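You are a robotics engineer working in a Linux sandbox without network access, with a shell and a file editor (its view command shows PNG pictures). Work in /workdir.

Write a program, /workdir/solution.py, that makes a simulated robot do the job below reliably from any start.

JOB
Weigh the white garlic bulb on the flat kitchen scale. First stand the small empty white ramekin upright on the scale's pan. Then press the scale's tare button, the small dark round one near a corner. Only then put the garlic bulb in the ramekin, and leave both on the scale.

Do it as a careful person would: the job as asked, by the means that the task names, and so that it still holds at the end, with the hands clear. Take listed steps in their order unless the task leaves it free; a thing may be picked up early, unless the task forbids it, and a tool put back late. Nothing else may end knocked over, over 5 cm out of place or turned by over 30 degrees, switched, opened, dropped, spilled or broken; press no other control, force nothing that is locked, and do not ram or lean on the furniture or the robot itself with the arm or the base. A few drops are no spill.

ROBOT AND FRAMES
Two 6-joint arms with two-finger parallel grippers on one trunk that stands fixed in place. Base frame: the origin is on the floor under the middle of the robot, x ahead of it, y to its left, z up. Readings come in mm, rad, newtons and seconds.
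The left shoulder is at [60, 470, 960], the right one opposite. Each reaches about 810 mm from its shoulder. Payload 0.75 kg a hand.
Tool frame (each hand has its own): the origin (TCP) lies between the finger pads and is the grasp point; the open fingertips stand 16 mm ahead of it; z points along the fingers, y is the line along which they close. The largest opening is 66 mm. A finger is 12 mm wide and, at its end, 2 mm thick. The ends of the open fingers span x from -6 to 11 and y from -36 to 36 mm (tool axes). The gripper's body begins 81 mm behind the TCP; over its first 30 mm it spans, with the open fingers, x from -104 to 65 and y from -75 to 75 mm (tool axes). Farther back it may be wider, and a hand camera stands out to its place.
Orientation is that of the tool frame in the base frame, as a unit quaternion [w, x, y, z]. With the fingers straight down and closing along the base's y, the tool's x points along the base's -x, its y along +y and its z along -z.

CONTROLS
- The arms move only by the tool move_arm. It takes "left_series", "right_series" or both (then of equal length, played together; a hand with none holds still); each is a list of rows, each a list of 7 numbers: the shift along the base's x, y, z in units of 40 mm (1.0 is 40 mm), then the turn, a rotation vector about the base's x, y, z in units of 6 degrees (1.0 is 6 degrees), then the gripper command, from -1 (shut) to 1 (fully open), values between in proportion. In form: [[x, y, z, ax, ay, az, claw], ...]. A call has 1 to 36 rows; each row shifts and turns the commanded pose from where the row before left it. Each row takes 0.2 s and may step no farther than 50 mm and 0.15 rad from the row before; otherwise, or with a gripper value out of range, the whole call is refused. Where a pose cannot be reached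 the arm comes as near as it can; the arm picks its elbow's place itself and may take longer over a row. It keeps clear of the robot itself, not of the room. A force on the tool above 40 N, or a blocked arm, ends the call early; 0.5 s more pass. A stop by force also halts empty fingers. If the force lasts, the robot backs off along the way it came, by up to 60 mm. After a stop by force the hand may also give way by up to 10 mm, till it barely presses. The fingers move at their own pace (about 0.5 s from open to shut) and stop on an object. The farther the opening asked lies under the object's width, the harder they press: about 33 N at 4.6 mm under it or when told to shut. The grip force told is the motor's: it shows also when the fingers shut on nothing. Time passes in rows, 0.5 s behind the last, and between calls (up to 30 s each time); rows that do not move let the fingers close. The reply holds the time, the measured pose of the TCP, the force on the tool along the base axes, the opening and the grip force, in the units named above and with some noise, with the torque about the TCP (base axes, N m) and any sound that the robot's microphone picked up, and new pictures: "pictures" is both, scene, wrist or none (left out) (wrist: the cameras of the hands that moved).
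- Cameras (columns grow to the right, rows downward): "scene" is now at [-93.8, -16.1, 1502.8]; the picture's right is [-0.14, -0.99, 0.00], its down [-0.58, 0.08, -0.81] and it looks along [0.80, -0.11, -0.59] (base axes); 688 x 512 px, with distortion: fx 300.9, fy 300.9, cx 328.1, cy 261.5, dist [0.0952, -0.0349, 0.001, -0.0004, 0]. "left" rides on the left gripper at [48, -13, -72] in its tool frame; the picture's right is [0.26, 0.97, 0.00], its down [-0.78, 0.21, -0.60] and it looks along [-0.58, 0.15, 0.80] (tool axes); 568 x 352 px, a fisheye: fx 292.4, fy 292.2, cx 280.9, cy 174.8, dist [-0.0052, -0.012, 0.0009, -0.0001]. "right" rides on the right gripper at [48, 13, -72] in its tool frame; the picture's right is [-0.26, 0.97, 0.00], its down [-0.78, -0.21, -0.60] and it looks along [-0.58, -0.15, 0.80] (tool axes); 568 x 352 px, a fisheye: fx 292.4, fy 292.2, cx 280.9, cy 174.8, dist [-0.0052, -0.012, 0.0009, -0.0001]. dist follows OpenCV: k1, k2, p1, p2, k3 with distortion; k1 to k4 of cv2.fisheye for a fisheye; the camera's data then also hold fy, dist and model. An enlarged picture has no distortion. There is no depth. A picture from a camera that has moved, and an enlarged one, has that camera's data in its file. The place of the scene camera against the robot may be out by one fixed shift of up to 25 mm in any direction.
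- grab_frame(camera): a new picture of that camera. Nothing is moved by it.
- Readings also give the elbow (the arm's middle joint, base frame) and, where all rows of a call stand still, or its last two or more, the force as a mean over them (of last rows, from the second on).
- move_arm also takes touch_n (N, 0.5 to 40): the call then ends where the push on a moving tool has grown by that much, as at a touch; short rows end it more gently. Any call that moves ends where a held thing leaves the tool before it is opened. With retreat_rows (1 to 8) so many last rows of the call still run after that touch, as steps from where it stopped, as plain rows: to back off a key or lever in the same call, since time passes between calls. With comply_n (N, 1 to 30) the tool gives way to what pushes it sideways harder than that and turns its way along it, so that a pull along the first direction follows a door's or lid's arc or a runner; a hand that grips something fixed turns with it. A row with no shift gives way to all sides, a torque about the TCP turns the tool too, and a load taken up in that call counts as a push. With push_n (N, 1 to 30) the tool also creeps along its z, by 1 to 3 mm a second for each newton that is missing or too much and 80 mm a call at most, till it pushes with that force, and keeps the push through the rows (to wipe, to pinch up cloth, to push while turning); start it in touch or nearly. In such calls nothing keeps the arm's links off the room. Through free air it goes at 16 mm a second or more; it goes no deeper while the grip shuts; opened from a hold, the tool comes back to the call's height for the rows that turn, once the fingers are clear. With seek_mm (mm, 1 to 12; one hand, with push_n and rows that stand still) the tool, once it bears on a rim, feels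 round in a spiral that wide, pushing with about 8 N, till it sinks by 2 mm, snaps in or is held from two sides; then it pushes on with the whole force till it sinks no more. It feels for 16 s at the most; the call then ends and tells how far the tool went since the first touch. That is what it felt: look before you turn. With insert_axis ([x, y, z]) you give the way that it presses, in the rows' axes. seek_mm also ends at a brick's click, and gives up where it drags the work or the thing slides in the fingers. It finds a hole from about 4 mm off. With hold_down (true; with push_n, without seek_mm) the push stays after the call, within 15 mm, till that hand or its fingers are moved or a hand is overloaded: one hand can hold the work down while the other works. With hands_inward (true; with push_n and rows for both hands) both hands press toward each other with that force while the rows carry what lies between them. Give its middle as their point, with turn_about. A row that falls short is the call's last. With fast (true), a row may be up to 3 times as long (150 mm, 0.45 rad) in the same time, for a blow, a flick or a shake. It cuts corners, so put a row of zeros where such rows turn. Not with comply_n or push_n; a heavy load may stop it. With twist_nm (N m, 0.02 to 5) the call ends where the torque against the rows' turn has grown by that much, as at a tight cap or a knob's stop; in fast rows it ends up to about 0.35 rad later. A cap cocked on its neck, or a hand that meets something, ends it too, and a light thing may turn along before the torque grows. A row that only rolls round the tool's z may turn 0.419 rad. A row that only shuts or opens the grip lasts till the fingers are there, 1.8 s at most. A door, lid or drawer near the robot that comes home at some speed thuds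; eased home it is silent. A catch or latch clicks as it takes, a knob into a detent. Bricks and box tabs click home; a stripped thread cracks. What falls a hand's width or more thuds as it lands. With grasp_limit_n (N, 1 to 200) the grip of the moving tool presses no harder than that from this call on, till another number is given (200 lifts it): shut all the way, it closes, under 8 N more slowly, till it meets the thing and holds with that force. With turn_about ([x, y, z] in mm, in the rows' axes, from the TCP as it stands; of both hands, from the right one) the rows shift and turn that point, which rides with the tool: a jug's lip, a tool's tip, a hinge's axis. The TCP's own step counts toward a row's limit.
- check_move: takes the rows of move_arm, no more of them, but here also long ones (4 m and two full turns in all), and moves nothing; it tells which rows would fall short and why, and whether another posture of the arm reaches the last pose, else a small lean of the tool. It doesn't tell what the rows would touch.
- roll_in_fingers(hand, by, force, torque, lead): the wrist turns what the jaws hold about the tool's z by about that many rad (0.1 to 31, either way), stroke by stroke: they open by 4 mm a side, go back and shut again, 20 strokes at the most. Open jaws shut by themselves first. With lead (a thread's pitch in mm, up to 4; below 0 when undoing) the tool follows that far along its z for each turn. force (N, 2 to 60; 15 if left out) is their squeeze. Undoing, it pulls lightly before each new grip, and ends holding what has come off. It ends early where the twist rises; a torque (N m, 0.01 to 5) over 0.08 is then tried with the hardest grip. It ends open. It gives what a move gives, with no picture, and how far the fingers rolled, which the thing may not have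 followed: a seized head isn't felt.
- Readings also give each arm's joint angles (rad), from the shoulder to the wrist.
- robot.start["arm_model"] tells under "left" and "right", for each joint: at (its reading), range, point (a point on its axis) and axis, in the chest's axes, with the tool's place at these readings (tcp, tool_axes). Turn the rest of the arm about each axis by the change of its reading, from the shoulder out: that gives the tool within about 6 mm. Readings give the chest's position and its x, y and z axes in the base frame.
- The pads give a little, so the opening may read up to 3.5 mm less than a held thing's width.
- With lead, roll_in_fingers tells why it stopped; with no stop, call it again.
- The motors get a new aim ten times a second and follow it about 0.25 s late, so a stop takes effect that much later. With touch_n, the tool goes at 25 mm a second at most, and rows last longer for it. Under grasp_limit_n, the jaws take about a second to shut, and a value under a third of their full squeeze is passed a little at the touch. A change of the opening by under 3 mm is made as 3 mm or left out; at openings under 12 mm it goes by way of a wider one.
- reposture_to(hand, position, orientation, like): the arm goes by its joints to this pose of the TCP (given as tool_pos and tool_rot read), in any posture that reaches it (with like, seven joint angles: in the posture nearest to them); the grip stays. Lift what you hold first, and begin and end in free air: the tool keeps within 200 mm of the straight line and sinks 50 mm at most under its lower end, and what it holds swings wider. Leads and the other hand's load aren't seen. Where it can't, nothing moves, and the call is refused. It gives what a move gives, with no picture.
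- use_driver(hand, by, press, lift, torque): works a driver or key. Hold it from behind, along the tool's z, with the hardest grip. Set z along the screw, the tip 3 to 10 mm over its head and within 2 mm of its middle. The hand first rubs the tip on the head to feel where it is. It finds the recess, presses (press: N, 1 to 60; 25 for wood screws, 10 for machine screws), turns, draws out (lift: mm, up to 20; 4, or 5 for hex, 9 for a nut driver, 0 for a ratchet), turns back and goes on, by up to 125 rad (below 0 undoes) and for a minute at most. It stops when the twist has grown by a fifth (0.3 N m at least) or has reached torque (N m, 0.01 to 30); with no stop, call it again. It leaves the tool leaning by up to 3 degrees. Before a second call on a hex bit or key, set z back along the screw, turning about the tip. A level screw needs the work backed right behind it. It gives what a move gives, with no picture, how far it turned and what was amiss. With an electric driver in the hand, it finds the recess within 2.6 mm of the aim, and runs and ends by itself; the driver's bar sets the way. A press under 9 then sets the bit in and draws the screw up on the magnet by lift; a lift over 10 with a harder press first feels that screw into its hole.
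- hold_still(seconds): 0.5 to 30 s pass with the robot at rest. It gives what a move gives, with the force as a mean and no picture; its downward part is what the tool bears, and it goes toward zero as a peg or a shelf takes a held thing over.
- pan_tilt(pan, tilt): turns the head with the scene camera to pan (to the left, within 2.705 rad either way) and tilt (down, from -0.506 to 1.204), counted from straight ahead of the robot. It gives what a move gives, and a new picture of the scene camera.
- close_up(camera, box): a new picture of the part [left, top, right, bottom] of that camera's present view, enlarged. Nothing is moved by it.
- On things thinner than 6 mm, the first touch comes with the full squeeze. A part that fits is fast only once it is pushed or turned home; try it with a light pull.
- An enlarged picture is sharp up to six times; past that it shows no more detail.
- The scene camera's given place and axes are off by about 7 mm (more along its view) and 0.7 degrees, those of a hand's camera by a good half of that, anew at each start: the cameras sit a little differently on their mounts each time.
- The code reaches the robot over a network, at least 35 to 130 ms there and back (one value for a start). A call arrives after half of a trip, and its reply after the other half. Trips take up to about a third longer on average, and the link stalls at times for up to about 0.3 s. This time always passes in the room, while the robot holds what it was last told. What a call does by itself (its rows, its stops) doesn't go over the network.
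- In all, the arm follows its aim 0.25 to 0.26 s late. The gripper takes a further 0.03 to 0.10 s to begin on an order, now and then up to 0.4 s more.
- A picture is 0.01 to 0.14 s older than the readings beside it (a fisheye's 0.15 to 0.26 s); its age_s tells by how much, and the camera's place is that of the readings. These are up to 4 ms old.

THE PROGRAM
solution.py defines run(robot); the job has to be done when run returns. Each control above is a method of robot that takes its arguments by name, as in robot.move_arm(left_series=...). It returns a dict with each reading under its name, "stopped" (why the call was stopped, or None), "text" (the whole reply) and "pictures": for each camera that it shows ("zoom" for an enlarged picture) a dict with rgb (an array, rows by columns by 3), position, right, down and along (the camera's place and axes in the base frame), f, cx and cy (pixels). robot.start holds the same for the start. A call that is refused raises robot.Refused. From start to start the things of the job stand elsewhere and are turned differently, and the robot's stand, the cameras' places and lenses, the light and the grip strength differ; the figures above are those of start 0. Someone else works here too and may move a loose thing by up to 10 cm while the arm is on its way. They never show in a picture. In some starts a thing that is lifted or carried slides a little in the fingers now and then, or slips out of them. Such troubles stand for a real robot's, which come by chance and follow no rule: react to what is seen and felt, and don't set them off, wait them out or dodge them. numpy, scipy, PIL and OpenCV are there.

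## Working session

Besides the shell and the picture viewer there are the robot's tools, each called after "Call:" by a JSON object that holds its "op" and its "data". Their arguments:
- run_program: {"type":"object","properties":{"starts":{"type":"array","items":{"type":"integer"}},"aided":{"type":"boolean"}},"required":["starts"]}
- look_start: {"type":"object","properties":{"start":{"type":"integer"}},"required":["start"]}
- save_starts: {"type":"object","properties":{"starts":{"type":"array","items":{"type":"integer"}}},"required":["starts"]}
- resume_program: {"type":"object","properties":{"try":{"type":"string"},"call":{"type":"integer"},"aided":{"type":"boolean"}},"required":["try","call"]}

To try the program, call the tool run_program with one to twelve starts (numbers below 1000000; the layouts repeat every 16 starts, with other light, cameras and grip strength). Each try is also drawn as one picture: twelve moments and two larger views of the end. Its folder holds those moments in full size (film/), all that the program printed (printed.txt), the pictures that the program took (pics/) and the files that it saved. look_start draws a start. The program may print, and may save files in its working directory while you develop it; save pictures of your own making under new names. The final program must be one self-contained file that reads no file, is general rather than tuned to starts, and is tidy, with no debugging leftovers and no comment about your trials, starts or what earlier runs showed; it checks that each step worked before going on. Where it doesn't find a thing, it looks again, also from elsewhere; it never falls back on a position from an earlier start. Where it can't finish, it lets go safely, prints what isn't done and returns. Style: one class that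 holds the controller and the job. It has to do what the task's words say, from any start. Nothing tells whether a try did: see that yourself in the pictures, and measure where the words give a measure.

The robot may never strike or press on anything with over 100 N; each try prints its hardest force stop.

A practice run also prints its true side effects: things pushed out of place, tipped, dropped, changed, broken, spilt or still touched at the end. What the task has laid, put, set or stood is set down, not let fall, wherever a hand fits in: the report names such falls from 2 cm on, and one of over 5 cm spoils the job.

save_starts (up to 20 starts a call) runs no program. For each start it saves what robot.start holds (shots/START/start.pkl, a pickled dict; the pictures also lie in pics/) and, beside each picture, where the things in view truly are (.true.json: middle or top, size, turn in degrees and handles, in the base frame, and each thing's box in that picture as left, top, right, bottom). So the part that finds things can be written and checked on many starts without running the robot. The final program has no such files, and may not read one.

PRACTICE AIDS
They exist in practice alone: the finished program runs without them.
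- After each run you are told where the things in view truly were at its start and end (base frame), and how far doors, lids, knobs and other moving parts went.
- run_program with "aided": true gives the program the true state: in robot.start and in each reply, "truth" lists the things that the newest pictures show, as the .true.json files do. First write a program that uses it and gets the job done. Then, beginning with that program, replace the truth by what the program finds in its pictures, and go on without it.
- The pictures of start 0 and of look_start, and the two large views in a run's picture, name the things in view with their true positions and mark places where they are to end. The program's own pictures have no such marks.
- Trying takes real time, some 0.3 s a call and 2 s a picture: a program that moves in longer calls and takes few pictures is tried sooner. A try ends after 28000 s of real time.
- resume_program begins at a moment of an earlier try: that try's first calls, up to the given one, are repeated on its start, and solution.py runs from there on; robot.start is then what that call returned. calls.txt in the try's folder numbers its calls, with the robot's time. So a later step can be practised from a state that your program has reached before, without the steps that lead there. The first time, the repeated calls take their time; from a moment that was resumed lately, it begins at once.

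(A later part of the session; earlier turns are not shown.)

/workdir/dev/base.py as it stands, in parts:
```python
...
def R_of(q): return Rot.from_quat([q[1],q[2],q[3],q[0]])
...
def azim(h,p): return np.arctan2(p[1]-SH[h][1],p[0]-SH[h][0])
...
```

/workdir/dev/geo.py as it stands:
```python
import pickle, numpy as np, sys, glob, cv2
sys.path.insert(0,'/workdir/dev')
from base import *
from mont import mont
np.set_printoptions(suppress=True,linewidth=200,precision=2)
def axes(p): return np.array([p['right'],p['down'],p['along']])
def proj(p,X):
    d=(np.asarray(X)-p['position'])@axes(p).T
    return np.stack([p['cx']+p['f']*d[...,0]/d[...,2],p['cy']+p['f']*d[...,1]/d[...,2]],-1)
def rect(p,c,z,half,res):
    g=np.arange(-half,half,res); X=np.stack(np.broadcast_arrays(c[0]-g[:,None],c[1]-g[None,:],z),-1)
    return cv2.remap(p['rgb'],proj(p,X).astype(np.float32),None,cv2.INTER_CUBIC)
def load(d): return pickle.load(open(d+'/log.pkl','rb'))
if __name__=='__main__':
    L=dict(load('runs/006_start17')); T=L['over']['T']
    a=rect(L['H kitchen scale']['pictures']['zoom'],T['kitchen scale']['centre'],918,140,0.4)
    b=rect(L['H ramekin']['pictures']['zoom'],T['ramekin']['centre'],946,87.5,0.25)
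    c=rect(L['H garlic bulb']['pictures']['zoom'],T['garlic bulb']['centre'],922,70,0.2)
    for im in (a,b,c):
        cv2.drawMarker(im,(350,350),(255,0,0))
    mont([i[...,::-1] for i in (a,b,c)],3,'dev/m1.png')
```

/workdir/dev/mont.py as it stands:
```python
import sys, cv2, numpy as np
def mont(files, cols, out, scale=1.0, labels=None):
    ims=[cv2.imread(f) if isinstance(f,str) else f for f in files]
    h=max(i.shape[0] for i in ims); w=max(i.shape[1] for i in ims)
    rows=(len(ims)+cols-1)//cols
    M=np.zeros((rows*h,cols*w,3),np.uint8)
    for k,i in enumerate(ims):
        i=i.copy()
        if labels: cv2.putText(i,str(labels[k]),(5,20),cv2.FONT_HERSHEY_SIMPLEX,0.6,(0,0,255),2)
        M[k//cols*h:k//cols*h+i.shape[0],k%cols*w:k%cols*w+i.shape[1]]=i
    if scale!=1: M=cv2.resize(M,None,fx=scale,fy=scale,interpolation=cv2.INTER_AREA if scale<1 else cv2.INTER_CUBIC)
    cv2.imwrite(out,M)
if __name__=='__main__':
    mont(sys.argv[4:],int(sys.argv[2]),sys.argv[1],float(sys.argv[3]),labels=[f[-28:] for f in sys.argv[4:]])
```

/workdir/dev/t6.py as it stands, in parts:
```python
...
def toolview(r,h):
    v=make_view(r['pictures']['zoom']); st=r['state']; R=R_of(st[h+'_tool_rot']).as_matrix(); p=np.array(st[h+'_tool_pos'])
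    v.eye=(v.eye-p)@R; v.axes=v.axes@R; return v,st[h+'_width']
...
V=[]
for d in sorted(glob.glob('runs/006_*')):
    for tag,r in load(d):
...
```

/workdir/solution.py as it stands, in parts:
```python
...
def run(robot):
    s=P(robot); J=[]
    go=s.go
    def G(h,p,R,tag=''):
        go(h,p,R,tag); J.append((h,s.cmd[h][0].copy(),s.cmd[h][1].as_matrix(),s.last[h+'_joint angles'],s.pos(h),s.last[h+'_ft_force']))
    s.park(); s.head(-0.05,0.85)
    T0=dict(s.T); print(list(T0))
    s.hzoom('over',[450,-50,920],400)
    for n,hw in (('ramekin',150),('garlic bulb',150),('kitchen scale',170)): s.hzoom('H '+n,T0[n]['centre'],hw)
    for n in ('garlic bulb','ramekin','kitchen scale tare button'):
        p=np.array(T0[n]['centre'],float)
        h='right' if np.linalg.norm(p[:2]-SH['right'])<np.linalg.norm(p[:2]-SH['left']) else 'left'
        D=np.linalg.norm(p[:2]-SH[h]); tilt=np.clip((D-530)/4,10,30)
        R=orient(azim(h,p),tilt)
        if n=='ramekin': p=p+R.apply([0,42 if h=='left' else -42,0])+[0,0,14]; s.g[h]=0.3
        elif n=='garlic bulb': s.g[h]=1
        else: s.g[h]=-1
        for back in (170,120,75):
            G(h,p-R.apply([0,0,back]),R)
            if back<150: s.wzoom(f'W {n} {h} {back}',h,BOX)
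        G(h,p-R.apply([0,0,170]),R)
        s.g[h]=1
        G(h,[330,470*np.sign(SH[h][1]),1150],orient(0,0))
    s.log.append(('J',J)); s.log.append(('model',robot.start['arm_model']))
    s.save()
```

View /workdir/dev/m1.png

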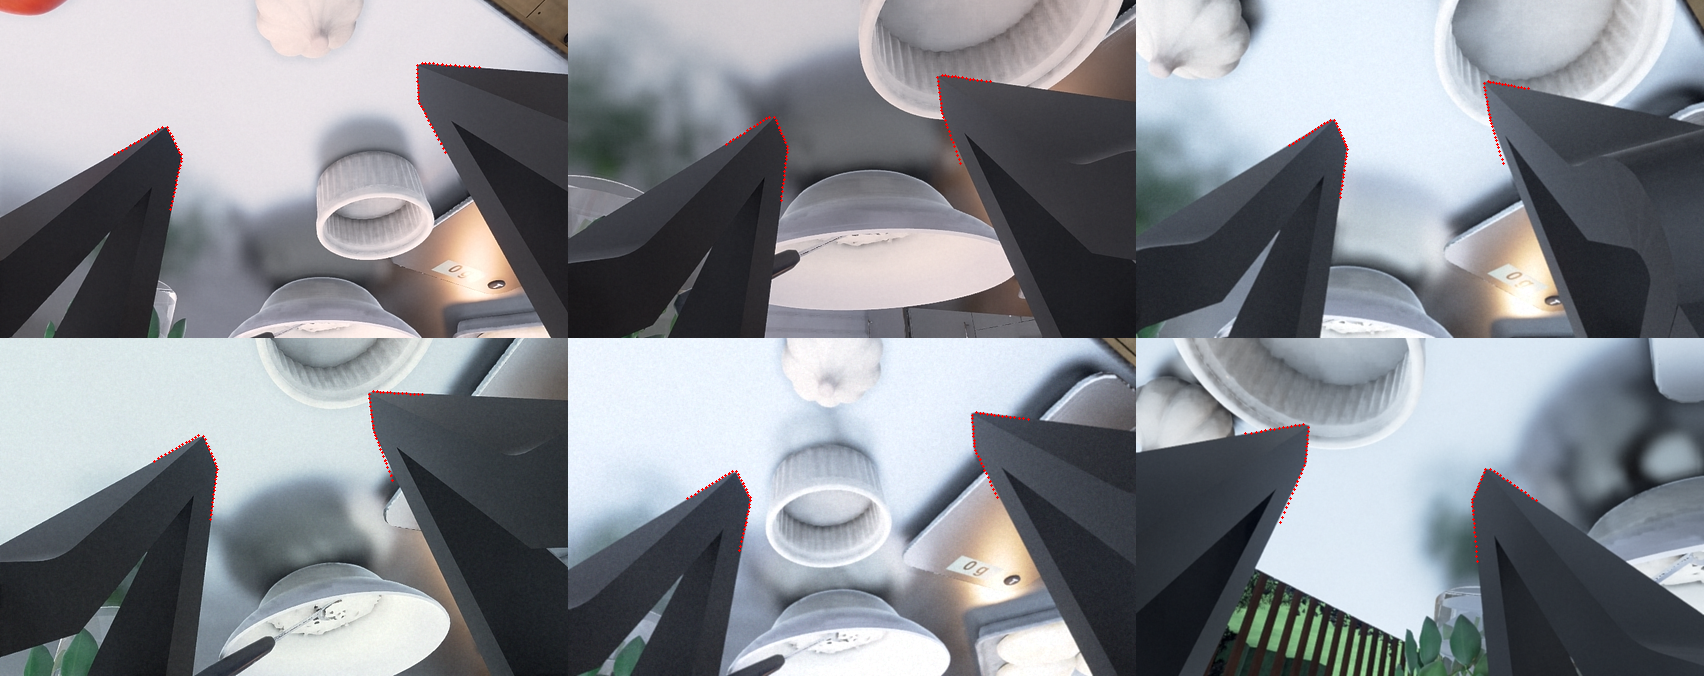

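```bash
cd /workdir; cat > dev/part1.py <<'E'
"""Weighs a garlic bulb: ramekin onto the scale, tare, garlic into the ramekin.

Things are found by laying their outlines over the sharp edges of a picture. The head camera tells
how far the job has got; a hand's camera guides each grasp and press. Lengths are in mm. The pose of
a thing is [x, y, z, lean about x, lean about y, yaw] of the middle of its foot.
"""
from types import SimpleNamespace

import cv2
import numpy as np
from scipy.spatial.transform import Rotation

UP = np.array([0., 0., 1.])

RIM_RADIUS, RIM_INSIDE, RIM_HEIGHT, FLOOR_HEIGHT = 44.7, 39., 46., 7.3
GARLIC_AXES, GARLIC_MIDDLE = np.array([27.2, 27.2, 23.]), 17.5
SCALE_HALF, SCALE_HEIGHT = np.array([110., 85.]), 18.
PAN = np.array([-18., 0., SCALE_HEIGHT])
BUTTON = np.array([86., 55., 21.])
DISPLAY = np.array([87., 0., SCALE_HEIGHT])


# ---------------------------------------------------------------- geometry

def length(v):
    return np.linalg.norm(v, axis=-1)


def unit(v):
    return v / length(v)[..., None]


def turned(rotation_vector):
    return Rotation.from_rotvec(rotation_vector).as_matrix()


def turn_between(a, b):
    return Rotation.from_matrix(b @ a.T).as_rotvec()


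def pose_at(point, yaw=0.):
    return np.r_[point[:3], 0., 0., yaw]


def on_scale(scale, point):
    """The place in the room of a point given in the scale's own axes."""
    return scale[:3] + point @ turned(scale[5] * UP).T


def from_scale(scale, point):
    return (point - scale[:3]) @ turned(scale[5] * UP)


def lattice(*axes):
    return np.stack(np.meshgrid(*axes, indexing='ij'), -1).reshape(-1, len(axes)).astype(float)


def span(half, step):
    return np.arange(-(half // step), half // step + 1) * step


# ---------------------------------------------------------------- outlines
# An outline gives the points and tangents of a thing's edges as seen from an eye in its own axes.

def arc(radius, z, count, half=np.pi, middle=0.):
    a = middle + half * ((np.arange(count) + .5) / count * 2 - 1)
    return (np.stack([radius * np.cos(a), radius * np.sin(a), z + 0 * a], -1),
            np.stack([-np.sin(a), np.cos(a), 0 * a], -1))


def line(a, b, count):
    a, b = np.array(a, float), np.array(b, float)
    return a + (b - a) * ((np.arange(count) + .5) / count)[:, None], np.tile(unit(b - a), (count, 1))


def join(parts):
    return tuple(np.concatenate(part) for part in zip(*parts))


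def ramekin_outline(eye):
    parts = [arc(RIM_RADIUS, RIM_HEIGHT, 44, 2.2, np.pi), arc(RIM_INSIDE, RIM_HEIGHT, 40, 1.9)]
    for (points, tangents), inner in ((arc(41.2, 1., 24, 1.15), False),
                                      (arc(RIM_INSIDE, FLOOR_HEIGHT, 36), True)):
        through_rim = points + (eye - points) * (RIM_HEIGHT - points[:, 2:]) / (eye[2] - points[:, 2:])
        radius = length(through_rim[:, :2])
        shown = radius < RIM_INSIDE - 2 if inner else radius > RIM_RADIUS + 2
        parts.append((points[shown], tangents[shown]))
    return join(parts)


def garlic_outline(eye):
    middle = GARLIC_MIDDLE * UP
    sight = (eye - middle) / GARLIC_AXES
    distance = max(length(sight), 1.1)
    across = unit(np.cross(sight, [0, 1, 0]))
    axes = np.array([across, np.cross(unit(sight), across), unit(sight)])
    points, tangents = arc(np.sqrt(1 - distance ** -2), 1 / distance, 64)
    return middle + points @ axes * GARLIC_AXES, unit(tangents @ axes * GARLIC_AXES)


def button_outline(eye):
    points, tangents = arc(9., 0., 24)
    points[:, 2] = np.where(points[:, :2] @ eye[:2] > 0, -2.5, 0)
    return points, tangents


def scale_outline(eye):
    (x, y), z, bend = SCALE_HALF, SCALE_HEIGHT, 20.
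    points, tangents = button_outline(eye - BUTTON)
    parts = [(points + BUTTON, tangents)]
    for a, b in lattice((1, -1), (1, -1)):
        points, tangents = arc(bend, z, 4, np.pi / 4, np.arctan2(b, a))
        parts.append((points + [a * (x - bend), b * (y - bend), 0], tangents))
    for s in (1, -1):
        parts += [line([bend - x, s * y, z], [x - bend, s * y, z], 22),
                  line([s * x, bend - y, z], [s * x, y - bend, z], 16),
                  line(DISPLAY + [12 * s, -30, 0], DISPLAY + [12 * s, 30, 0], 10),
                  line(DISPLAY + [-12, 30 * s, 0], DISPLAY + [12, 30 * s, 0], 5)]
    return join(parts)


def finger_corners(width, side, depth):
    """The corners of one finger's end, and of its section so far behind it, in the tool's axes."""
    corners = np.array([[10.5, 0, 16], [0, 0, 16], [-0.2 * depth, 0, 16 - depth],
                        [10.5 + 0.14 * depth, 0.8 + 0.6 * depth, 16 - depth], [10.5, 0.8, 16]])
    return (corners + [0, width / 2, 0]) * [1, side, 1]


def fingers_shape(width):
    parts = []
    for side in (1, -1):
        c = finger_corners(width, side, 16)
        parts += [line(c[0], c[1], 10), line(c[1], c[2], 14), line(c[4], c[3], 14)]
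    return SimpleNamespace(outline=lambda eye: join(parts), round=False, slacks=(1., .4, .2), lean=0.)


RAMEKIN = SimpleNamespace(name='ramekin', outline=ramekin_outline, round=True, slacks=(2., 1., .5),
                          lean=.04, radius=45., height=RIM_HEIGHT, enough=.4)
GARLIC = SimpleNamespace(name='garlic', outline=garlic_outline, round=True, slacks=(2., 1.3),
                         lean=0., radius=28., height=51., enough=.4)
SCALE = SimpleNamespace(name='scale', outline=scale_outline, round=False, slacks=(4., 2., 1.),
                        lean=0., radius=130., height=BUTTON[2], enough=.4)
TARE = SimpleNamespace(name='tare button', outline=button_outline, round=True, slacks=(1.5, .7, .4),
                       lean=0., radius=9., height=0., enough=.55)


# ---------------------------------------------------------------- pictures

def blur(image, sigma):
    return cv2.GaussianBlur(image, (0, 0), sigma)


def gradients(image, sigma):
    image = blur(image, sigma)
    return cv2.Sobel(image, cv2.CV_32F, 1, 0, scale=1 / 8), cv2.Sobel(image, cv2.CV_32F, 0, 1, scale=1 / 8)


def make_view(picture):
    """An undistorted picture with its sharp edges; shadows and blurred reflections are left out.

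    An edge's direction is kept as a doubled angle, so that light on dark counts like dark on light.
    """
    lab = cv2.cvtColor(picture['rgb'].astype(np.float32) / 255, cv2.COLOR_RGB2LAB)
    weighted = lab * np.float32([1, 1.5, 1.5])
    (gx, gy), (wx, wy) = gradients(weighted, .9), gradients(weighted, 3.)
    fine, wide = np.sqrt((gx * gx + gy * gy).sum(2)), np.sqrt((wx * wx + wy * wy).sum(2))
    noise = np.percentile(fine, 25) + .05
    sharp = np.maximum(fine - wide - .7 * noise, 0) ** 2
    strength = sharp / (sharp + (1.5 * noise) ** 2)
    edges = np.dstack([(gx * gx - gy * gy).sum(2), 2 * (gx * gy).sum(2)])
    edges *= (strength / (fine ** 2 + 1e-9))[..., None]
    return SimpleNamespace(
        eye=np.array(picture['position'], float), f=picture['f'],
        axes=np.array([picture['right'], picture['down'], picture['along']], float),
        centre=np.array([picture['cx'], picture['cy']]), lab=lab, edges=edges,
        open=np.ones(fine.shape, np.float32))


def project(view, points):
    seen = (points - view.eye) @ view.axes.T
    return view.centre + view.f * seen[..., :2] / np.maximum(seen[..., 2:], 1.)


def unproject(view, pixels, z):
    rays = np.c_[(pixels - view.centre) / view.f, np.ones(len(pixels))] @ view.axes
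    return view.eye + rays * (z - view.eye[2]) / np.minimum(rays[:, 2:], -.05)


def pixels_per_mm(view, point):
    return view.f / max((point[:3] - view.eye) @ view.axes[2], 20.)


def sample(image, pixels):
    values = cv2.remap(image, pixels.reshape(-1, *pixels.shape[-2:]).astype(np.float32), None, cv2.INTER_LINEAR)
    return values.reshape(pixels.shape[:-1] + image.shape[2:])


def hide(view, points, margin=4):
    """Blanks out what a convex thing with these corners covers in the view."""
    cover = np.zeros(view.open.shape, np.uint8)
    hull = cv2.convexHull(np.clip(project(view, points), -9000, 9000).astype(np.int32))
    cv2.fillConvexPoly(cover, hull, 1)
    cv2.polylines(cover, [hull], True, 1, 2 * margin)
    view.edges[cover > 0] = 0
    view.open[cover > 0] = 0


def attitudes(view, shape, poses):
    """Rotations for the poses; a round thing always turns the same side to the eye."""
    towards = view.eye[:2] - poses[:, :2]
    yaw = np.arctan2(towards[:, 1], towards[:, 0]) if shape.round else poses[:, 5]
    return turned(poses[:, 3:] * [1, 1, 0]) @ turned(yaw[:, None] * UP)


def outline_at(view, shape, pose):
    attitude = attitudes(view, shape, pose[None])[0]
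    return pose[:3] + shape.outline((view.eye - pose[:3]) @ attitude)[0] @ attitude.T


def scorer(view, shape, about, slack):
    """A function telling for poses near `about` what share of the outline lies along edges."""
    sigma = max(slack * pixels_per_mm(view, about), .5)
    field = blur(view.edges, sigma) * np.float32(np.hypot(1, sigma / 1.2))
    eye = (view.eye - about[:3]) @ attitudes(view, shape, about[None])[0]
    points, tangents = (part.astype(np.float32) for part in shape.outline(eye))

    def score(poses):
        if len(poses) > 4000:
            return np.concatenate([score(part) for part in np.array_split(poses, len(poses) // 4000 + 1)])
        into_view = (view.axes @ attitudes(view, shape, poses)).transpose(0, 2, 1).astype(np.float32)
        p = points @ into_view + ((poses[:, None, :3] - view.eye) @ view.axes.T).astype(np.float32)
        t = tangents @ into_view
        flat = p[..., :2] / np.maximum(p[..., 2:], 1)
        tx, ty = np.moveaxis(t[..., :2] - flat * t[..., 2:], -1, 0)
        edge = sample(field, view.centre + view.f * flat)
        along = (edge[..., 0] * (ty * ty - tx * tx) - 2 * edge[..., 1] * tx * ty) / (tx * tx + ty * ty + 1e-9)
        return np.minimum(along, 1).mean(1)
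    return score


def best_poses(view, shape, poses, slack, count, apart):
    scores = scorer(view, shape, np.median(poses, axis=0), slack)(poses)
    best = []
    for _ in range(count):
        best.append(poses[scores.argmax()])
        scores[length(poses[:, :3] - best[-1][:3]) < apart] = -1
    return best


def refine(view, shape, pose, depth):
    """Improves a pose by the cross-entropy method; `depth` is its doubt along the line of sight."""
    random = np.random.default_rng(0)
    shift = shape.slacks[0]
    spread = np.diag([shift, shift, shift if depth else 0, shape.lean, shape.lean, .04 * (shape is SCALE)])
    sight = np.r_[unit(pose[:3] + shape.height / 2 * UP - view.eye), 0, 0, 0] * depth
    covariance = spread ** 2 + np.outer(sight, sight)
    for slack in shape.slacks:
        score = scorer(view, shape, pose, slack)
        for _ in range(5):
            steps = random.standard_normal((300, 6)) @ np.linalg.cholesky(covariance + 1e-12 * np.eye(6)).T
            best = steps[np.argsort(-score(pose + steps))[:25]]
            pose, covariance = pose + best.mean(0), best.T @ best / len(best)
        covariance *= 2
    shown = sample(view.open, project(view, outline_at(view, shape, pose))).mean()
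    return pose, score(pose[None])[0] / max(shown, .45)


def right_colour(view, shape, pose):
    """The garlic and the ramekin must be white, the button darker than what is round it."""
    pixels = project(view, outline_at(view, shape, pose))
    inside, outside = (pixels.mean(0) + k * (pixels - pixels.mean(0)) for k in (.7, 1.4))
    shown = sample(view.open, inside) > .9
    if not shown.any():
        return False
    light, *tint = np.median(sample(view.lab, inside)[shown], axis=0)
    if shape is TARE:
        return light < .75 * np.percentile(sample(view.lab, outside)[:, 0], 75)
    return np.hypot(*tint) < 22 and light > .55 * np.percentile(view.lab[..., 0], 70)


def fit(view, shape, poses, depth):
    """The best pose of a shape near the given poses and its score, or None if it is not there."""
    found = [refine(view, shape, pose, depth) for pose in best_poses(view, shape, poses, shape.slacks[0], 3, 7)]
    found = [(pose, score) for pose, score in found if score > shape.enough and right_colour(view, shape, pose)]
    return max(found, key=lambda item: item[1], default=None)


def poses_round(pose, sideways, upward, step=2.5):
    shifts = lattice(span(sideways, step), span(sideways, step), span(upward, 2 * step))
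    return pose + np.pad(shifts, ((0, 0), (0, 3)))


def scale_guesses(view, table):
    """Poses of the scale that put its button on one of the dark spots in the view."""
    size = TARE.radius * pixels_per_mm(view, unproject(view, view.centre[None], table)[0])
    light = view.lab[..., 0]
    dark = blur(light, 1.3 * size) - blur(light, .6 * size)
    rows, columns = np.nonzero(dark == cv2.dilate(dark, np.ones((15, 15))))
    spots = np.c_[columns, rows][np.argsort(-dark[rows, columns])[:60]]
    poses = []
    for rise, yaw in lattice(span(20, 20), np.radians(np.arange(0, 360, 3))):
        buttons = unproject(view, spots, table + rise + BUTTON[2])
        poses.append(np.c_[buttons - turned(yaw * UP) @ BUTTON, np.tile([0, 0, yaw], (len(spots), 1))])
    return np.concatenate(poses)
E
cat > dev/t7.py <<'E'
from geo import *
exec(open('dev/part1.py').read())
import time
def drawv(pic,v,shape,pose,im=None):
    im=pic['rgb'][...,::-1].copy() if im is None else im
    for p in project(v,outline_at(v,shape,pose)): cv2.circle(im,(int(p[0]*16),int(p[1]*16)),20,(0,0,255),-1,shift=4)
    return im
def calib(r,h):
    v=make_view(r['pictures']['zoom']); st=r['state']; R=R_of(st[h+'_tool_rot']).as_matrix(); p=np.array(st[h+'_tool_pos'])
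    v.eye=(v.eye-p)@R; v.axes=v.axes@R; sh=fingers_shape(st[h+'_width']); sh.height=0
    P=np.pad(lattice(*[span(14,2)]*3),((0,0),(0,3)))
    return refine(v,sh,best_poses(v,sh,P,1.5,1,1)[0],1.)[0][:3]
if __name__=='__main__':
  ims=[]; E={}
  for d in sorted(glob.glob('runs/006_*')):
    log=load(d); fix={}
    for tag,r in log:
        if not tag.startswith('W '): continue
        h=tag.split()[-2]; st=r['state']; R=R_of(st[h+'_tool_rot']).as_matrix(); p=np.array(st[h+'_tool_pos']); w=st[h+'_width']
        if h not in fix and w>30: fix[h]=calib(r,h)
        v=make_view(r['pictures']['zoom']); v.eye-=R@fix.get(h,np.zeros(3))
        if h in fix:
            for s in (1,-1): hide(v,p+finger_corners(w,s,60)@R.T)
        n=' '.join(tag.split()[1:-2]); sh={'garlic bulb':GARLIC,'ramekin':RAMEKIN}.get(n,TARE)
        t0=pose_at(np.r_[r['T'][n]['centre'][:2],921 if sh is TARE else 900]); t=time.time()
        o=fit(v,sh,poses_round(t0,45,15),4)
        if o is None: print(d[-2:],tag,'NONE'); continue
        E.setdefault((sh.name,tag[-3:]),[]).append(np.r_[(o[0]-t0)[:3]@turned(azim(h,t0)*UP),o[1]])
        print(d[-2:],sh.name[:4],tag[-3:],(o[0]-t0)[:3].round(1),np.degrees(o[0][3:5]).round(1),round(float(o[1]),2),end=' | ' if tag.endswith('120') else '\n')
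        if tag.endswith('75') and d[-2:] in('16','19','22','31'): ims.append(drawv(r['pictures']['zoom'],v,sh,o[0])[:420])
  for k in E: print(k,np.mean(E[k],0),np.std(E[k],0))
  print(time.time()-t)
  mont(ims,3,'dev/m1.png',0.9)
E
python3 dev/t7.py
```

```text
16 garl 120 [-10.1   3.8  -0.8] [-0.  0.] 0.71 | 16 garl  75 [-7.1  1.5 -1.5] [0. 0.] 0.62
16 rame 120 [-6.1  2.5  2. ] [3.1 1.4] 0.71 | 16 rame  75 [-3.8 -0.   0.8] [3.1 1.2] 0.67
16 tare 120 [  2.9 -11.7 -10. ] [-0. -0.] 1.0 | 16 tare  75 [ 4.6 -8.7 -9.3] [-0.  0.] 1.0
17 garl 120 [-5.5  2.1 -0.6] [-0. -0.] 0.86 | 17 garl  75 [-3.7  2.3 -3. ] [0. 0.] 0.76
17 rame 120 [-5.9  0.3 -3.3] [0.9 0.5] 0.76 | 17 rame  75 [-4.3 -0.3 -1.9] [ 0.8 -0.5] 0.65
17 tare 120 [-0.3 -6.6 -8.9] [-0.  0.] 1.0 | 17 tare  75 [ 0.4 -4.  -7.2] [-0. -0.] 1.0
18 garl 120 [-9.5 11.8 -0.3] [0. 0.] 0.64 | 18 garl  75 [-7.5  7.9 -1.7] [0. 0.] 0.57
18 rame 120 [-12.2  11.8   5.5] [4.6 3.7] 0.63 | 18 rame  75 [-8.9  9.6  5.3] [5.3 4.1] 0.58
18 tare 120 [  0.4  14.  -16.6] [-0.  0.] 1.0 | 18 tare  75 [  2.5  12.1 -14.2] [0. 0.] 1.0
19 garl 120 [3.7 4.5 2. ] [0. 0.] 0.45 | 19 W garlic bulb right 75 NONE
19 rame 120 [4.9 8.  0.3] [ 1.  -3.5] 0.49 | 19 rame  75 [ 2.8  6.6 -1.4] [ 1.2 -3.2] 0.48
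19 tare 120 [ 13.6   7.2 -14.4] [-0.  0.] 1.0 | 19 tare  75 [  8.8   3.4 -10.7] [0. 0.] 1.0
20 garl 120 [  3.8 -13.5  -0.8] [-0. -0.] 0.52 | 20 garl  75 [  3.2 -10.   -2.5] [-0. -0.] 0.41
20 rame 120 [  3.7 -16.3  -7.2] [-4.1 -2.2] 0.55 | 20 rame  75 [  2.1 -13.3  -6.1] [-3.8 -2.5] 0.48
20 tare 120 [ 2.4 -7.  -5.1] [-0. -0.] 1.0 | 20 tare  75 [ 1.4 -5.8 -4.4] [-0. -0.] 1.0
21 garl 120 [-4.2 -2.1 -2.2] [0. 0.] 0.56 | 21 garl  75 [-2.5 -1.9 -2.7] [ 0. -0.] 0.48
21 rame 120 [-2.4 -1.7 -0.6] [0.6 0.2] 0.59 | 21 rame  75 [-1.3 -0.9 -2.1] [1.2 0.8] 0.48
21 tare 120 [ -1.8  -1.  -11.3] [0. 0.] 1.0 | 21 tare  75 [-1.5 -1.5 -9.3] [-0.  0.] 0.86
22 garl 120 [-3.1 -2.3 -4.4] [ 0. -0.] 0.55 | 22 garl  75 [-3.2 -1.7 -5.1] [-0. -0.] 0.41
22 rame 120 [-2.6 -4.  -6.3] [-0.6  0.7] 0.63 | 22 rame  75 [-2.3 -3.6 -1.8] [-0.3 -0. ] 0.54
22 tare 120 [  9.6  -5.  -17.1] [-0. -0.] 1.0 | 22 tare  75 [ 9.7 -3.5 -9.3] [-0.  0.] 1.0
23 garl 120 [  1.9 -12.3  -1.3] [0. 0.] 0.52 | 23 garl  75 [ 1.6 -9.1 -4.5] [0. 0.] 0.44
23 rame 120 [  2.3 -10.   -3.1] [-2.6 -1. ] 0.5 | 23 rame  75 [ 1.8 -7.2 -4.8] [-2.7 -1.3] 0.45
23 tare 120 [  6.2  -0.6 -10.6] [-0.  0.] 1.0 | 23 tare  75 [ 5.6 -0.8 -7.6] [-0.  0.] 1.0
24 garl 120 [-6.9  5.5 -3.9] [-0. -0.] 0.82 | 24 garl  75 [-4.8  3.2 -6.4] [ 0. -0.] 0.73
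24 rame 120 [-5.5  4.2 -0.9] [2.6 0.8] 0.72 | 24 rame  75 [-4.   2.2 -1.4] [3.  0.8] 0.63
24 tare 120 [  4.    5.6 -12.9] [ 0. -0.] 1.0 | 24 tare  75 [  4.5   3.8 -10.6] [-0.  0.] 1.0
25 garl 120 [-0.9 -5.  -1.9] [ 0. -0.] 0.65 | 25 garl  75 [-0.1 -2.6 -3.5] [-0.  0.] 0.56
25 rame 120 [ 1.3 -7.5 -1.8] [-1.2 -0.1] 0.64 | 25 rame  75 [ 0.6 -6.  -1.7] [-1.  -0.4] 0.52
25 tare 120 [ 7.2 -4.5 -3.1] [-0.  0.] 1.0 | 25 tare  75 [ 5.7 -5.  -4. ] [-0. -0.] 1.0
26 garl 120 [-1.2 -6.1 -1.6] [ 0. -0.] 0.71 | 26 garl  75 [-0.6 -4.4 -3.1] [0. 0.] 0.62
26 rame 120 [ 0.4 -8.2 -3.6] [-1.8 -0.8] 0.62 | 26 rame  75 [-0.9 -7.1 -3.7] [-1.9 -1.3] 0.58
26 tare 120 [ 6.7 -2.8  2.2] [-0.  0.] 1.0 | 26 tare  75 [ 4.4 -2.9  0.2] [-0. -0.] 1.0
31 garl 120 [-12.2   8.2   1.3] [0. 0.] 0.61 | 31 garl  75 [-8.   7.1  4.9] [ 0. -0.] 0.53
31 rame 120 [ -2.7   8.9 -12.9] [-3.1  1.8] 0.59 | 31 rame  75 [  1.3   8.4 -12.5] [ 1.  -0.8] 0.47
31 tare 120 [ -1.7   2.6 -17.4] [-0.  0.] 1.0 | 31 tare  75 [ -1.    2.9 -13.5] [-0.  0.] 1.0
('garlic', '120') [-3.19  1.71 -1.22  0.63] [2.99 8.63 1.77 0.12]
('garlic', ' 75') [-2.77  1.14 -2.65  0.56] [1.22 6.53 2.76 0.11]
('ramekin', '120') [-2.88  0.3  -2.68  0.62] [4.57 8.05 4.51 0.08]
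('ramekin', ' 75') [-2.41  0.35 -2.6   0.54] [3.66 6.19 4.05 0.07]
('tare button', '120') [  3.98   1.49 -10.43   1.  ] [5.24 6.24 5.75 0.  ]
('tare button', ' 75') [ 3.67  1.29 -8.34  0.99] [4.18 4.76 3.91 0.04]
0.09765839576721191
```

View /workdir/dev/m1.png

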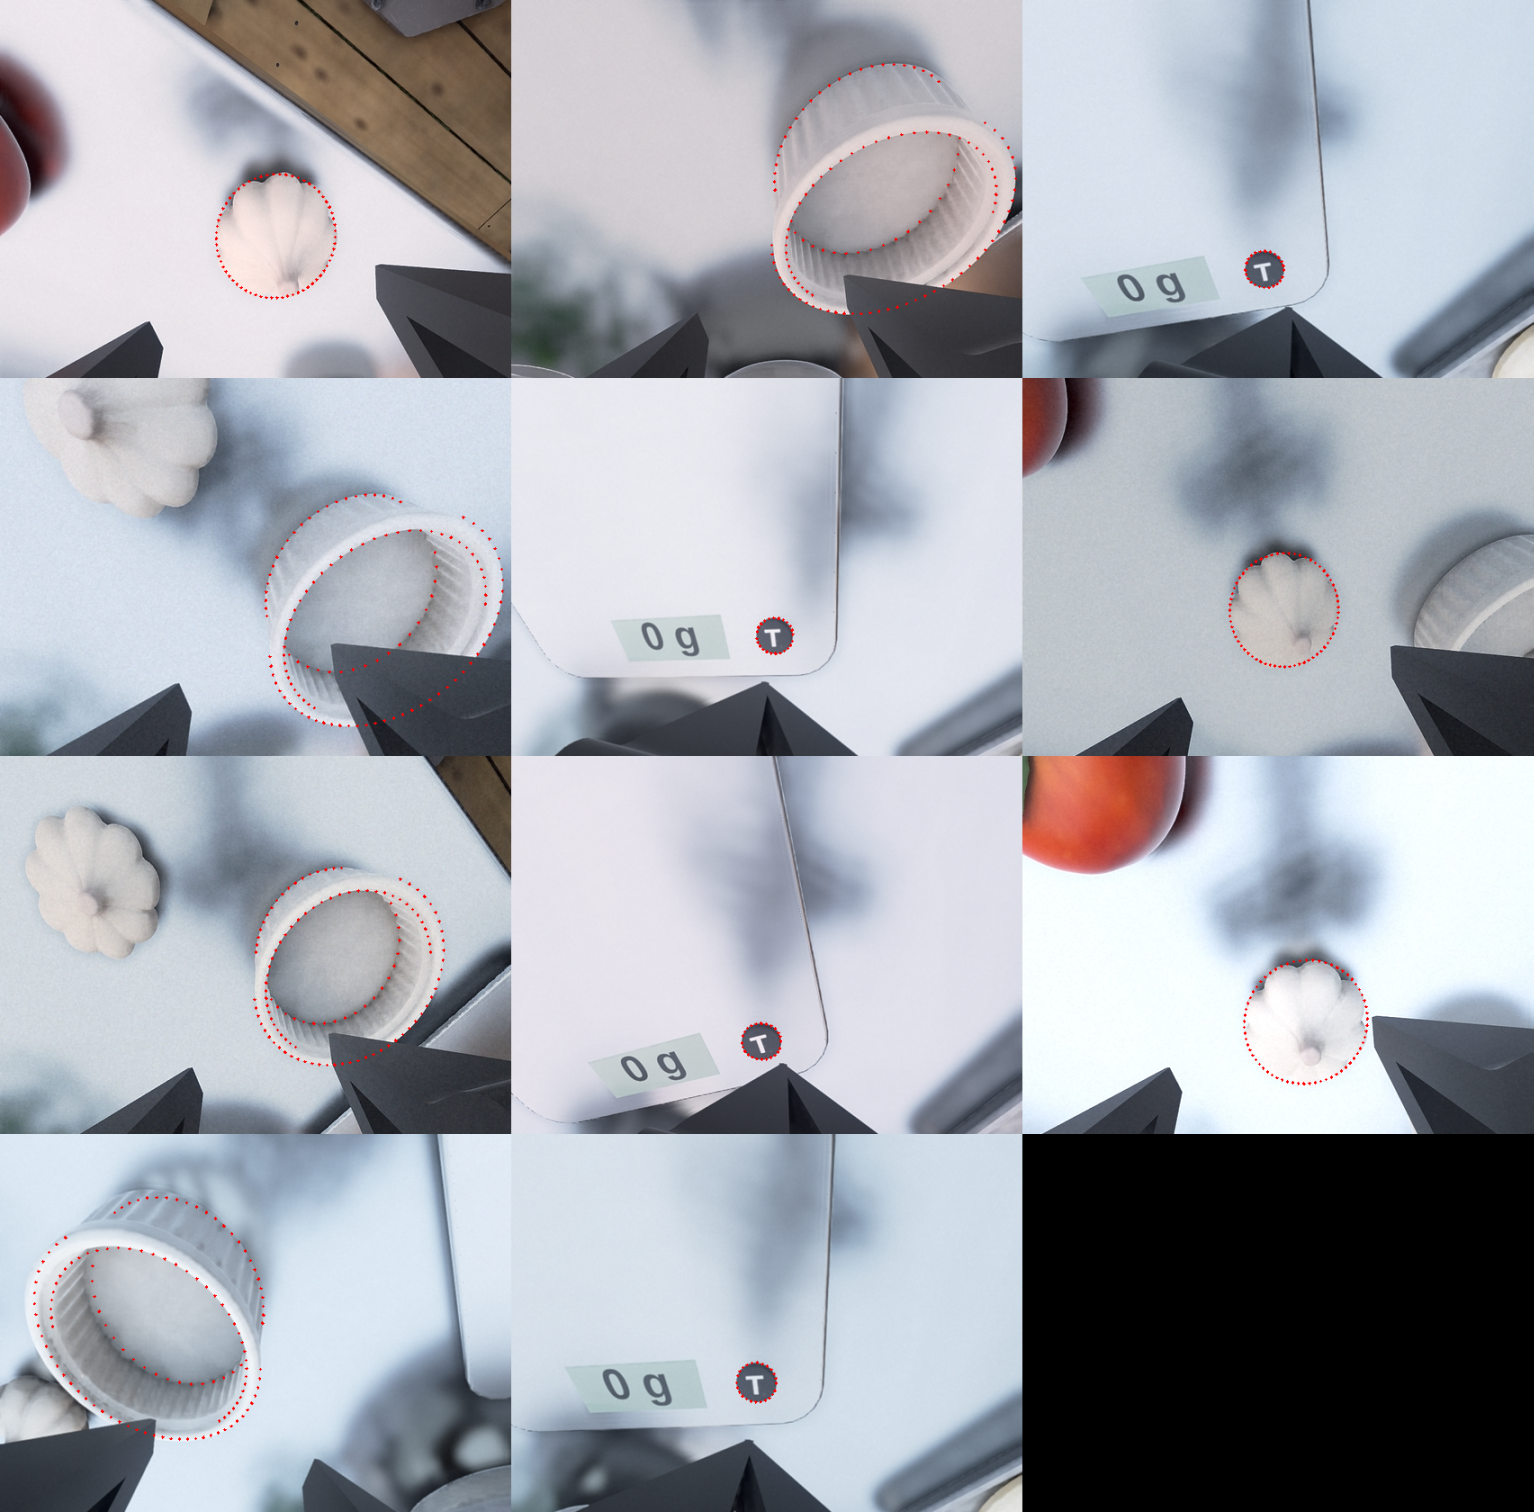

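```bash
cd /workdir; python3 - <<'E'
s=open('dev/part1.py').read()
s=s.replace("def make_view(picture):","def make_view(picture, size=1.):")
s=s.replace("    lab = cv2.cvtColor(picture['rgb'].astype(np.float32) / 255, cv2.COLOR_RGB2LAB)\n","    rgb = cv2.resize(picture['rgb'].astype(np.float32) / 255, None, fx=size, fy=size, interpolation=cv2.INTER_AREA)\n    lab = cv2.cvtColor(rgb, cv2.COLOR_RGB2LAB)\n")
s=s.replace("f=picture['f'],","f=picture['f'] * size,").replace("centre=np.array([picture['cx'], picture['cy']]),","centre=(np.array([picture['cx'], picture['cy']]) + .5) * size - .5,")
s=s.replace("arc(9., 0., 24)","arc(8.7, 0., 24)")
open('dev/part1.py','w').write(s)
s=open('dev/t7.py').read()
s=s.replace("v=make_view(r['pictures']['zoom']); v.eye-=","v=make_view(r['pictures']['zoom'],float(sys.argv[1])); v.eye-=")
s=s.replace("im=pic['rgb'][...,::-1].copy() if im is None else im","im=pic['rgb'][...,::-1].copy() if im is None else im; k=pic['f']/v.f").replace("(int(p[0]*16),int(p[1]*16))","(int(((p[0]+.5)*k-.5)*16),int(((p[1]+.5)*k-.5)*16))")
open('dev/t7.py','w').write(s)
E
python3 dev/t7.py 0.5 | grep -v tare\ 1; python3 dev/t7.py 0.35 | tail -7
```

```text
16 garl 120 [-13.4   1.5   5.1] [-0.  0.] 0.8 | 16 garl  75 [-7.3  1.3 -1.3] [-0.  0.] 0.71
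16 rame 120 [-5.1  2.5  1.2] [2.6 0.7] 0.81 | 16 rame  75 [-3.7 -0.1  0.6] [3.4 1.6] 0.77
17 garl 120 [-8.8 -0.   5.9] [ 0. -0.] 0.92 | 17 garl  75 [-5.1  1.4 -1.3] [-0. -0.] 0.8
17 rame 120 [-5.3  0.2 -3.7] [0.9 0.4] 0.8 | 17 rame  75 [-4.1 -0.  -2.5] [1.  0.2] 0.71
18 garl 120 [-13.9   9.1   7.3] [ 0. -0.] 0.83 | 18 garl  75 [-8.7  7.3  0.2] [-0. -0.] 0.73
18 rame 120 [-11.7  11.2   5.8] [4.  3.3] 0.75 | 18 rame  75 [-8.6  9.1  5.5] [4.8 3.9] 0.71
19 garl 120 [1.4 3.2 5.8] [0. 0.] 0.71 | 19 garl  75 [ 1.7  4.6 -0.7] [ 0. -0.] 0.62
19 rame 120 [ 5.3  8.2 -0.1] [ 1.4 -3.4] 0.68 | 19 rame  75 [ 3.2  6.7 -1.8] [ 1.2 -3.5] 0.63
20 garl 120 [  2.6 -13.9   1.3] [0. 0.] 0.67 | 20 garl  75 [  2.4 -10.3  -1.2] [ 0. -0.] 0.6
20 rame 120 [  4.8 -14.9 -16.6] [-3.8 -2.8] 0.69 | 20 rame  75 [  2.7 -13.3  -6.8] [-4.2 -3.1] 0.61
21 garl 120 [-5.7 -2.3  0.4] [-0.  0.] 0.76 | 21 garl  75 [-4.  -2.2 -0.8] [0. 0.] 0.7
21 rame 120 [-2.  -0.3 -1.3] [2.9 1. ] 0.76 | 21 rame  75 [-0.8 -0.9 -2.8] [1.1 0.9] 0.65
22 garl 120 [-7.2 -4.9  2.7] [-0. -0.] 0.74 | 22 garl  75 [-4.1 -2.3 -3.9] [-0.  0.] 0.64
22 rame 120 [-2.5 -2.7 -6.4] [1.8 1.4] 0.8 | 22 rame  75 [-2.1 -3.6 -2.2] [0.1 0.6] 0.7
23 garl 120 [ -0.5 -13.6   2.7] [0. 0.] 0.73 | 23 garl  75 [ 1.5 -9.2 -4.4] [0. 0.] 0.64
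23 rame 120 [ 2.8 -9.5 -4.2] [-2.1 -0.7] 0.68 | 23 rame  75 [ 2.3 -7.  -5.2] [-2.7 -1.6] 0.57
24 garl 120 [-10.8   4.3   2.4] [-0.  0.] 0.91 | 24 garl  75 [-8.8  1.8 -2. ] [ 0. -0.] 0.81
24 rame 120 [-4.8  5.2 -2.8] [3.4 1.2] 0.83 | 24 rame  75 [-3.2  2.3 -1.8] [3.2 0.4] 0.73
25 garl 120 [-5.9 -7.4  4.6] [-0.  0.] 0.82 | 25 garl  75 [-4.  -4.5  0.5] [-0.  0.] 0.69
25 rame 120 [ 1.2 -7.4 -2. ] [-1.2  0.5] 0.74 | 25 rame  75 [ 0.9 -6.1 -1.6] [-1.2 -0.7] 0.66
26 garl 120 [-5.1 -7.6  4.5] [-0.  0.] 0.86 | 26 garl  75 [-2.9 -5.3 -0.7] [-0.  0.] 0.76
26 rame 120 [ 0.9 -8.4 -3.8] [-2.  -0.8] 0.76 | 26 rame  75 [-0.7 -7.3 -3.9] [-1.9 -0.9] 0.68
31 garl 120 [-13.2   7.5   3. ] [0. 0.] 0.75 | 31 garl  75 [-8.7  6.6  5.8] [0. 0.] 0.67
31 rame 120 [ -3.   11.2 -11.5] [-1.1  2.4] 0.78 | 31 rame  75 [ -0.4   8.  -13.7] [-3.   1.4] 0.63
('garlic', '120') [-6.58  2.16  3.81  0.79] [3.3  8.56 1.96 0.07]
('garlic', ' 75') [-3.73  1.43 -0.82  0.7 ] [2.76 6.24 2.42 0.07]
('ramekin', '120') [-2.41  0.4  -3.78  0.76] [4.71 7.91 5.56 0.05]
('ramekin', ' 75') [-2.25 -0.01 -3.01  0.67] [3.72 6.09 4.35 0.05]
('tare button', '120') [ 0.8   1.1  -4.31  1.  ] [4.84 6.1  6.38 0.  ]
('tare button', ' 75') [ 1.24  0.95 -4.33  0.99] [4.03 4.6  3.89 0.04]
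0.05351114273071289
('garlic', '120') [-8.82  2.53  7.3   0.83] [3.41 8.47 1.55 0.06]
('garlic', ' 75') [-5.15  1.72  0.93  0.73] [3.67 6.17 2.84 0.06]
('ramekin', '120') [-1.54  1.05 -3.89  0.78] [5.03 7.72 5.53 0.04]
('ramekin', ' 75') [-2.05 -0.2  -2.87  0.72] [3.84 6.16 4.26 0.04]
('tare button', '120') [-1.06  0.86 -0.43  1.  ] [4.42 5.82 5.49 0.  ]
('tare button', ' 75') [ 0.82  0.83 -3.5   0.99] [3.91 4.48 4.57 0.04]
0.046035051345825195
```

```bash
cd /workdir; python3 - <<'E'
s=open('dev/part1.py').read()
s=s.replace("def make_view(picture, size=1.):","def make_view(picture, point, detail=2.):")
s=s.replace("    rgb = cv2.resize(","    size = min(detail * (point[:3] - picture['position']) @ picture['along'] / picture['f'], 1.)\n    rgb = cv2.resize(")
s=s.replace("""    An edge's direction is kept""","""    It is shrunk to at most `detail` pixels a mm at the point, which calms the grain.
    An edge's direction is kept""")
open('dev/part1.py','w').write(s)
E
cat > dev/t8.py <<'E'
from geo import *
exec(open('dev/part1.py').read())
import time
ims=[]
for d in sorted(glob.glob('runs/006_*')):
    L=dict(load(d)); T=L['over']['T']; t=time.time()
    ov=make_view(L['over']['pictures']['zoom'],np.array([450,-50,900.]))
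    cs=best_poses(ov,SCALE,scale_guesses(ov,900.),3.,3,40)
    tr=np.r_[T['kitchen scale']['centre'][:2],900]
    v=make_view(L['H kitchen scale']['pictures']['zoom'],tr)
    sc,s=refine(v,SCALE,cs[0],15)
    print(d[-2:],'scale',(cs[0][:3]-tr).round(),(sc[:3]-tr).round(1),np.degrees(sc[5]).round(1),round(float(s),2),'others',[round(float(refine(ov,SCALE,c,15)[1]),2) for c in cs],round(time.time()-t,1))
    off=sc[:3]-tr; table=sc[2]
    G=np.pad(lattice(np.arange(200,750,4),np.arange(-450,350,4),[table]),((0,0),(0,3)))
    known=[(SCALE,sc)]
    for sh,n in ((RAMEKIN,'ramekin'),(GARLIC,'garlic bulb')):
        tr=np.r_[T[n]['centre'][:2],900]+off
        cs=best_poses(ov,sh,G,2.5,8,30)
        v=make_view(L['H '+n]['pictures']['zoom'],tr)
        o=fit(v,sh,poses_round(pose_at(tr+[4,-3,0]),12,0),0); known.append((sh,o[0]))
        far=poses_round(pose_at(tr),130,0); far=far[length(far[:,:3]-tr)>20]; e=sh.enough; sh.enough=0; b=fit(v,sh,far,0); sh.enough=e
        print('   ',n[:4],'rank',[k for k,c in enumerate(cs) if length(c[:3]-tr)<12],scorer(ov,sh,cs[0],2.5)(np.array(cs))[:5],[int(right_colour(ov,sh,c)) for c in cs[:5]],'fit',(o[0][:3]-tr).round(1),round(float(o[1]),2),'false',b and round(float(b[1]),2))
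    st=length(ov.edges)
    ims.append(np.dstack([(st*255).astype(np.uint8)]*3))
mont(ims[:6],3,'dev/m1.png',0.8)
E
python3 dev/t8.py
```

```text
16 scale [-13.  13. -20.] [-14.2  12.9 -17.4] 0.1 0.92 others [0.79, 0.79, 0.36] 0.8
    rame rank [0] [0.91 0.33 0.31 0.29 0.29] [1, 1, 1, 1, 1] fit [ 1.2 -0.3 -0. ] 0.7 false 0.33
    garl rank [0] [0.76 0.64 0.63 0.54 0.52] [1, 1, 0, 1, 1] fit [-0.8 -3.  -0. ] 0.8 false 0.74
17 scale [ 8. -4.  0.] [10.  -3.4  0.2] -0.3 0.82 others [0.66, 0.2, 0.21] 0.6
    rame rank [0] [0.77 0.32 0.29 0.27 0.27] [1, 0, 1, 1, 1] fit [-2.6 -0.2 -0. ] 0.56 false 0.21
    garl rank [0] [0.58 0.56 0.53 0.43 0.41] [1, 1, 0, 1, 0] fit [-6.1  2.1 -0. ] 0.71 false 0.36
18 scale [  2. -11.   0.] [  5.8 -11.4  -0.2] 0.4 0.86 others [0.67, 0.25, 0.22] 0.9
    rame rank [0] [0.84 0.36 0.32 0.31 0.28] [1, 1, 0, 1, 1] fit [ 1. -3.  0.] 0.58 false 0.28
    garl rank [1] [0.61 0.59 0.57 0.53 0.45] [1, 1, 1, 0, 1] fit [-0.4  0.1  0. ] 0.67 false 0.41
19 scale [ 29.  12. -20.] [ 19.5   8.6 -10.5] 0.0 0.88 others [0.71, 0.71, 0.52] 0.7
    rame rank [0] [0.86 0.36 0.28 0.28 0.27] [1, 1, 1, 1, 1] fit [-0.7 -0.7  0. ] 0.67 false 0.28
    garl rank [0] [0.59 0.55 0.54 0.52 0.5 ] [1, 0, 1, 1, 0] fit [-3.1 -1.2 -0. ] 0.68 false 0.47
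20 scale [ 4. 14.  0.] [-2.  11.3  6. ] 0.6 0.71 others [0.54, 0.34, 0.32] 0.6
    rame rank [0] [0.7  0.37 0.31 0.27 0.26] [1, 1, 0, 1, 1] fit [ 2.8 -1.5 -0. ] 0.49 false 0.25
    garl rank [6] [0.53 0.55 0.49 0.49 0.44] [1, 1, 0, 0, 1] fit [ 2.2 -0.6  0. ] 0.5 false None
21 scale [15.  7. 20.] [14.5  9.  21.4] 1.6 0.76 others [0.64, 0.63, 0.32] 0.7
    rame rank [0] [0.85 0.39 0.32 0.31 0.31] [1, 1, 1, 0, 1] fit [ 7.  -1.9 -0. ] 0.54 false 0.22
    garl rank [0] [0.64 0.58 0.55 0.53 0.45] [1, 1, 0, 1, 1] fit [ 9.2  0.  -0. ] 0.66 false 0.42
22 scale [  4. -11. -20.] [ -4.4 -13.5 -11.3] -0.3 0.85 others [0.71, 0.71, 0.23] 0.6
    rame rank [0] [0.88 0.46 0.3  0.29 0.28] [1, 1, 1, 1, 1] fit [-1.4 -1.5  0. ] 0.59 false 0.29
    garl rank [0] [0.65 0.61 0.51 0.47 0.46] [1, 1, 0, 1, 1] fit [-4.  -0.3  0. ] 0.7 false 0.42
23 scale [-15.  -2.  20.] [-11.8  -1.5  18.2] 0.3 0.72 others [0.62, 0.62, 0.29] 0.5
    rame rank [0] [0.88 0.32 0.3  0.28 0.27] [1, 0, 1, 1, 1] fit [1.6 1.5 0. ] 0.63 false 0.2
    garl rank [1] [0.61 0.57 0.56 0.52 0.5 ] [0, 1, 1, 1, 1] fit [-1.6  0.9 -0. ] 0.68 false 0.48
24 scale [ 23.  12. -20.] [ 15.3  10.6 -11.3] -0.0 0.86 others [0.7, 0.7, 0.22] 0.6
    rame rank [0] [0.85 0.33 0.31 0.31 0.3 ] [1, 0, 1, 1, 1] fit [ 1.3 -1.  -0. ] 0.58 false 0.58
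    garl rank [1] [0.61 0.59 0.57 0.54 0.53] [0, 1, 1, 1, 1] fit [-2.9 -0.9  0. ] 0.71 false None
25 scale [14.  6.  0.] [ 4.6  1.7 10.7] 0.7 0.76 others [0.55, 0.25, 0.39] 0.6
    rame rank [0] [0.68 0.3  0.3  0.27 0.27] [1, 0, 1, 1, 1] fit [ 3.1 -1.2 -0. ] 0.5 false 0.27
    garl rank [0] [0.53 0.47 0.48 0.48 0.44] [1, 1, 0, 1, 0] fit [2.8 1.6 0. ] 0.69 false 0.15
26 scale [ 6. -7.  0.] [ 5.9 -6.9  1.5] -0.2 0.81 others [0.63, 0.5, 0.35] 0.6
    rame rank [0] [0.74 0.4  0.31 0.29 0.28] [1, 1, 1, 1, 1] fit [-0.8 -1.3  0. ] 0.53 false 0.25
    garl rank [1] [0.52 0.52 0.47 0.47 0.4 ] [1, 1, 0, 1, 0] fit [-1.9 -0.3 -0. ] 0.61 false 0.38
31 scale [-12.   3.  20.] [-8.5  1.8 19.8] 1.3 0.77 others [0.59, 0.59, 0.35] 0.9
    rame rank [0] [0.8  0.3  0.28 0.27 0.27] [1, 1, 1, 1, 1] fit [ 3.6  2.8 -0. ] 0.65 false 0.65
    garl rank [0] [0.61 0.53 0.49 0.49 0.48] [1, 0, 0, 1, 1] fit [3.3 4.6 0. ] 0.69 false 0.51
```

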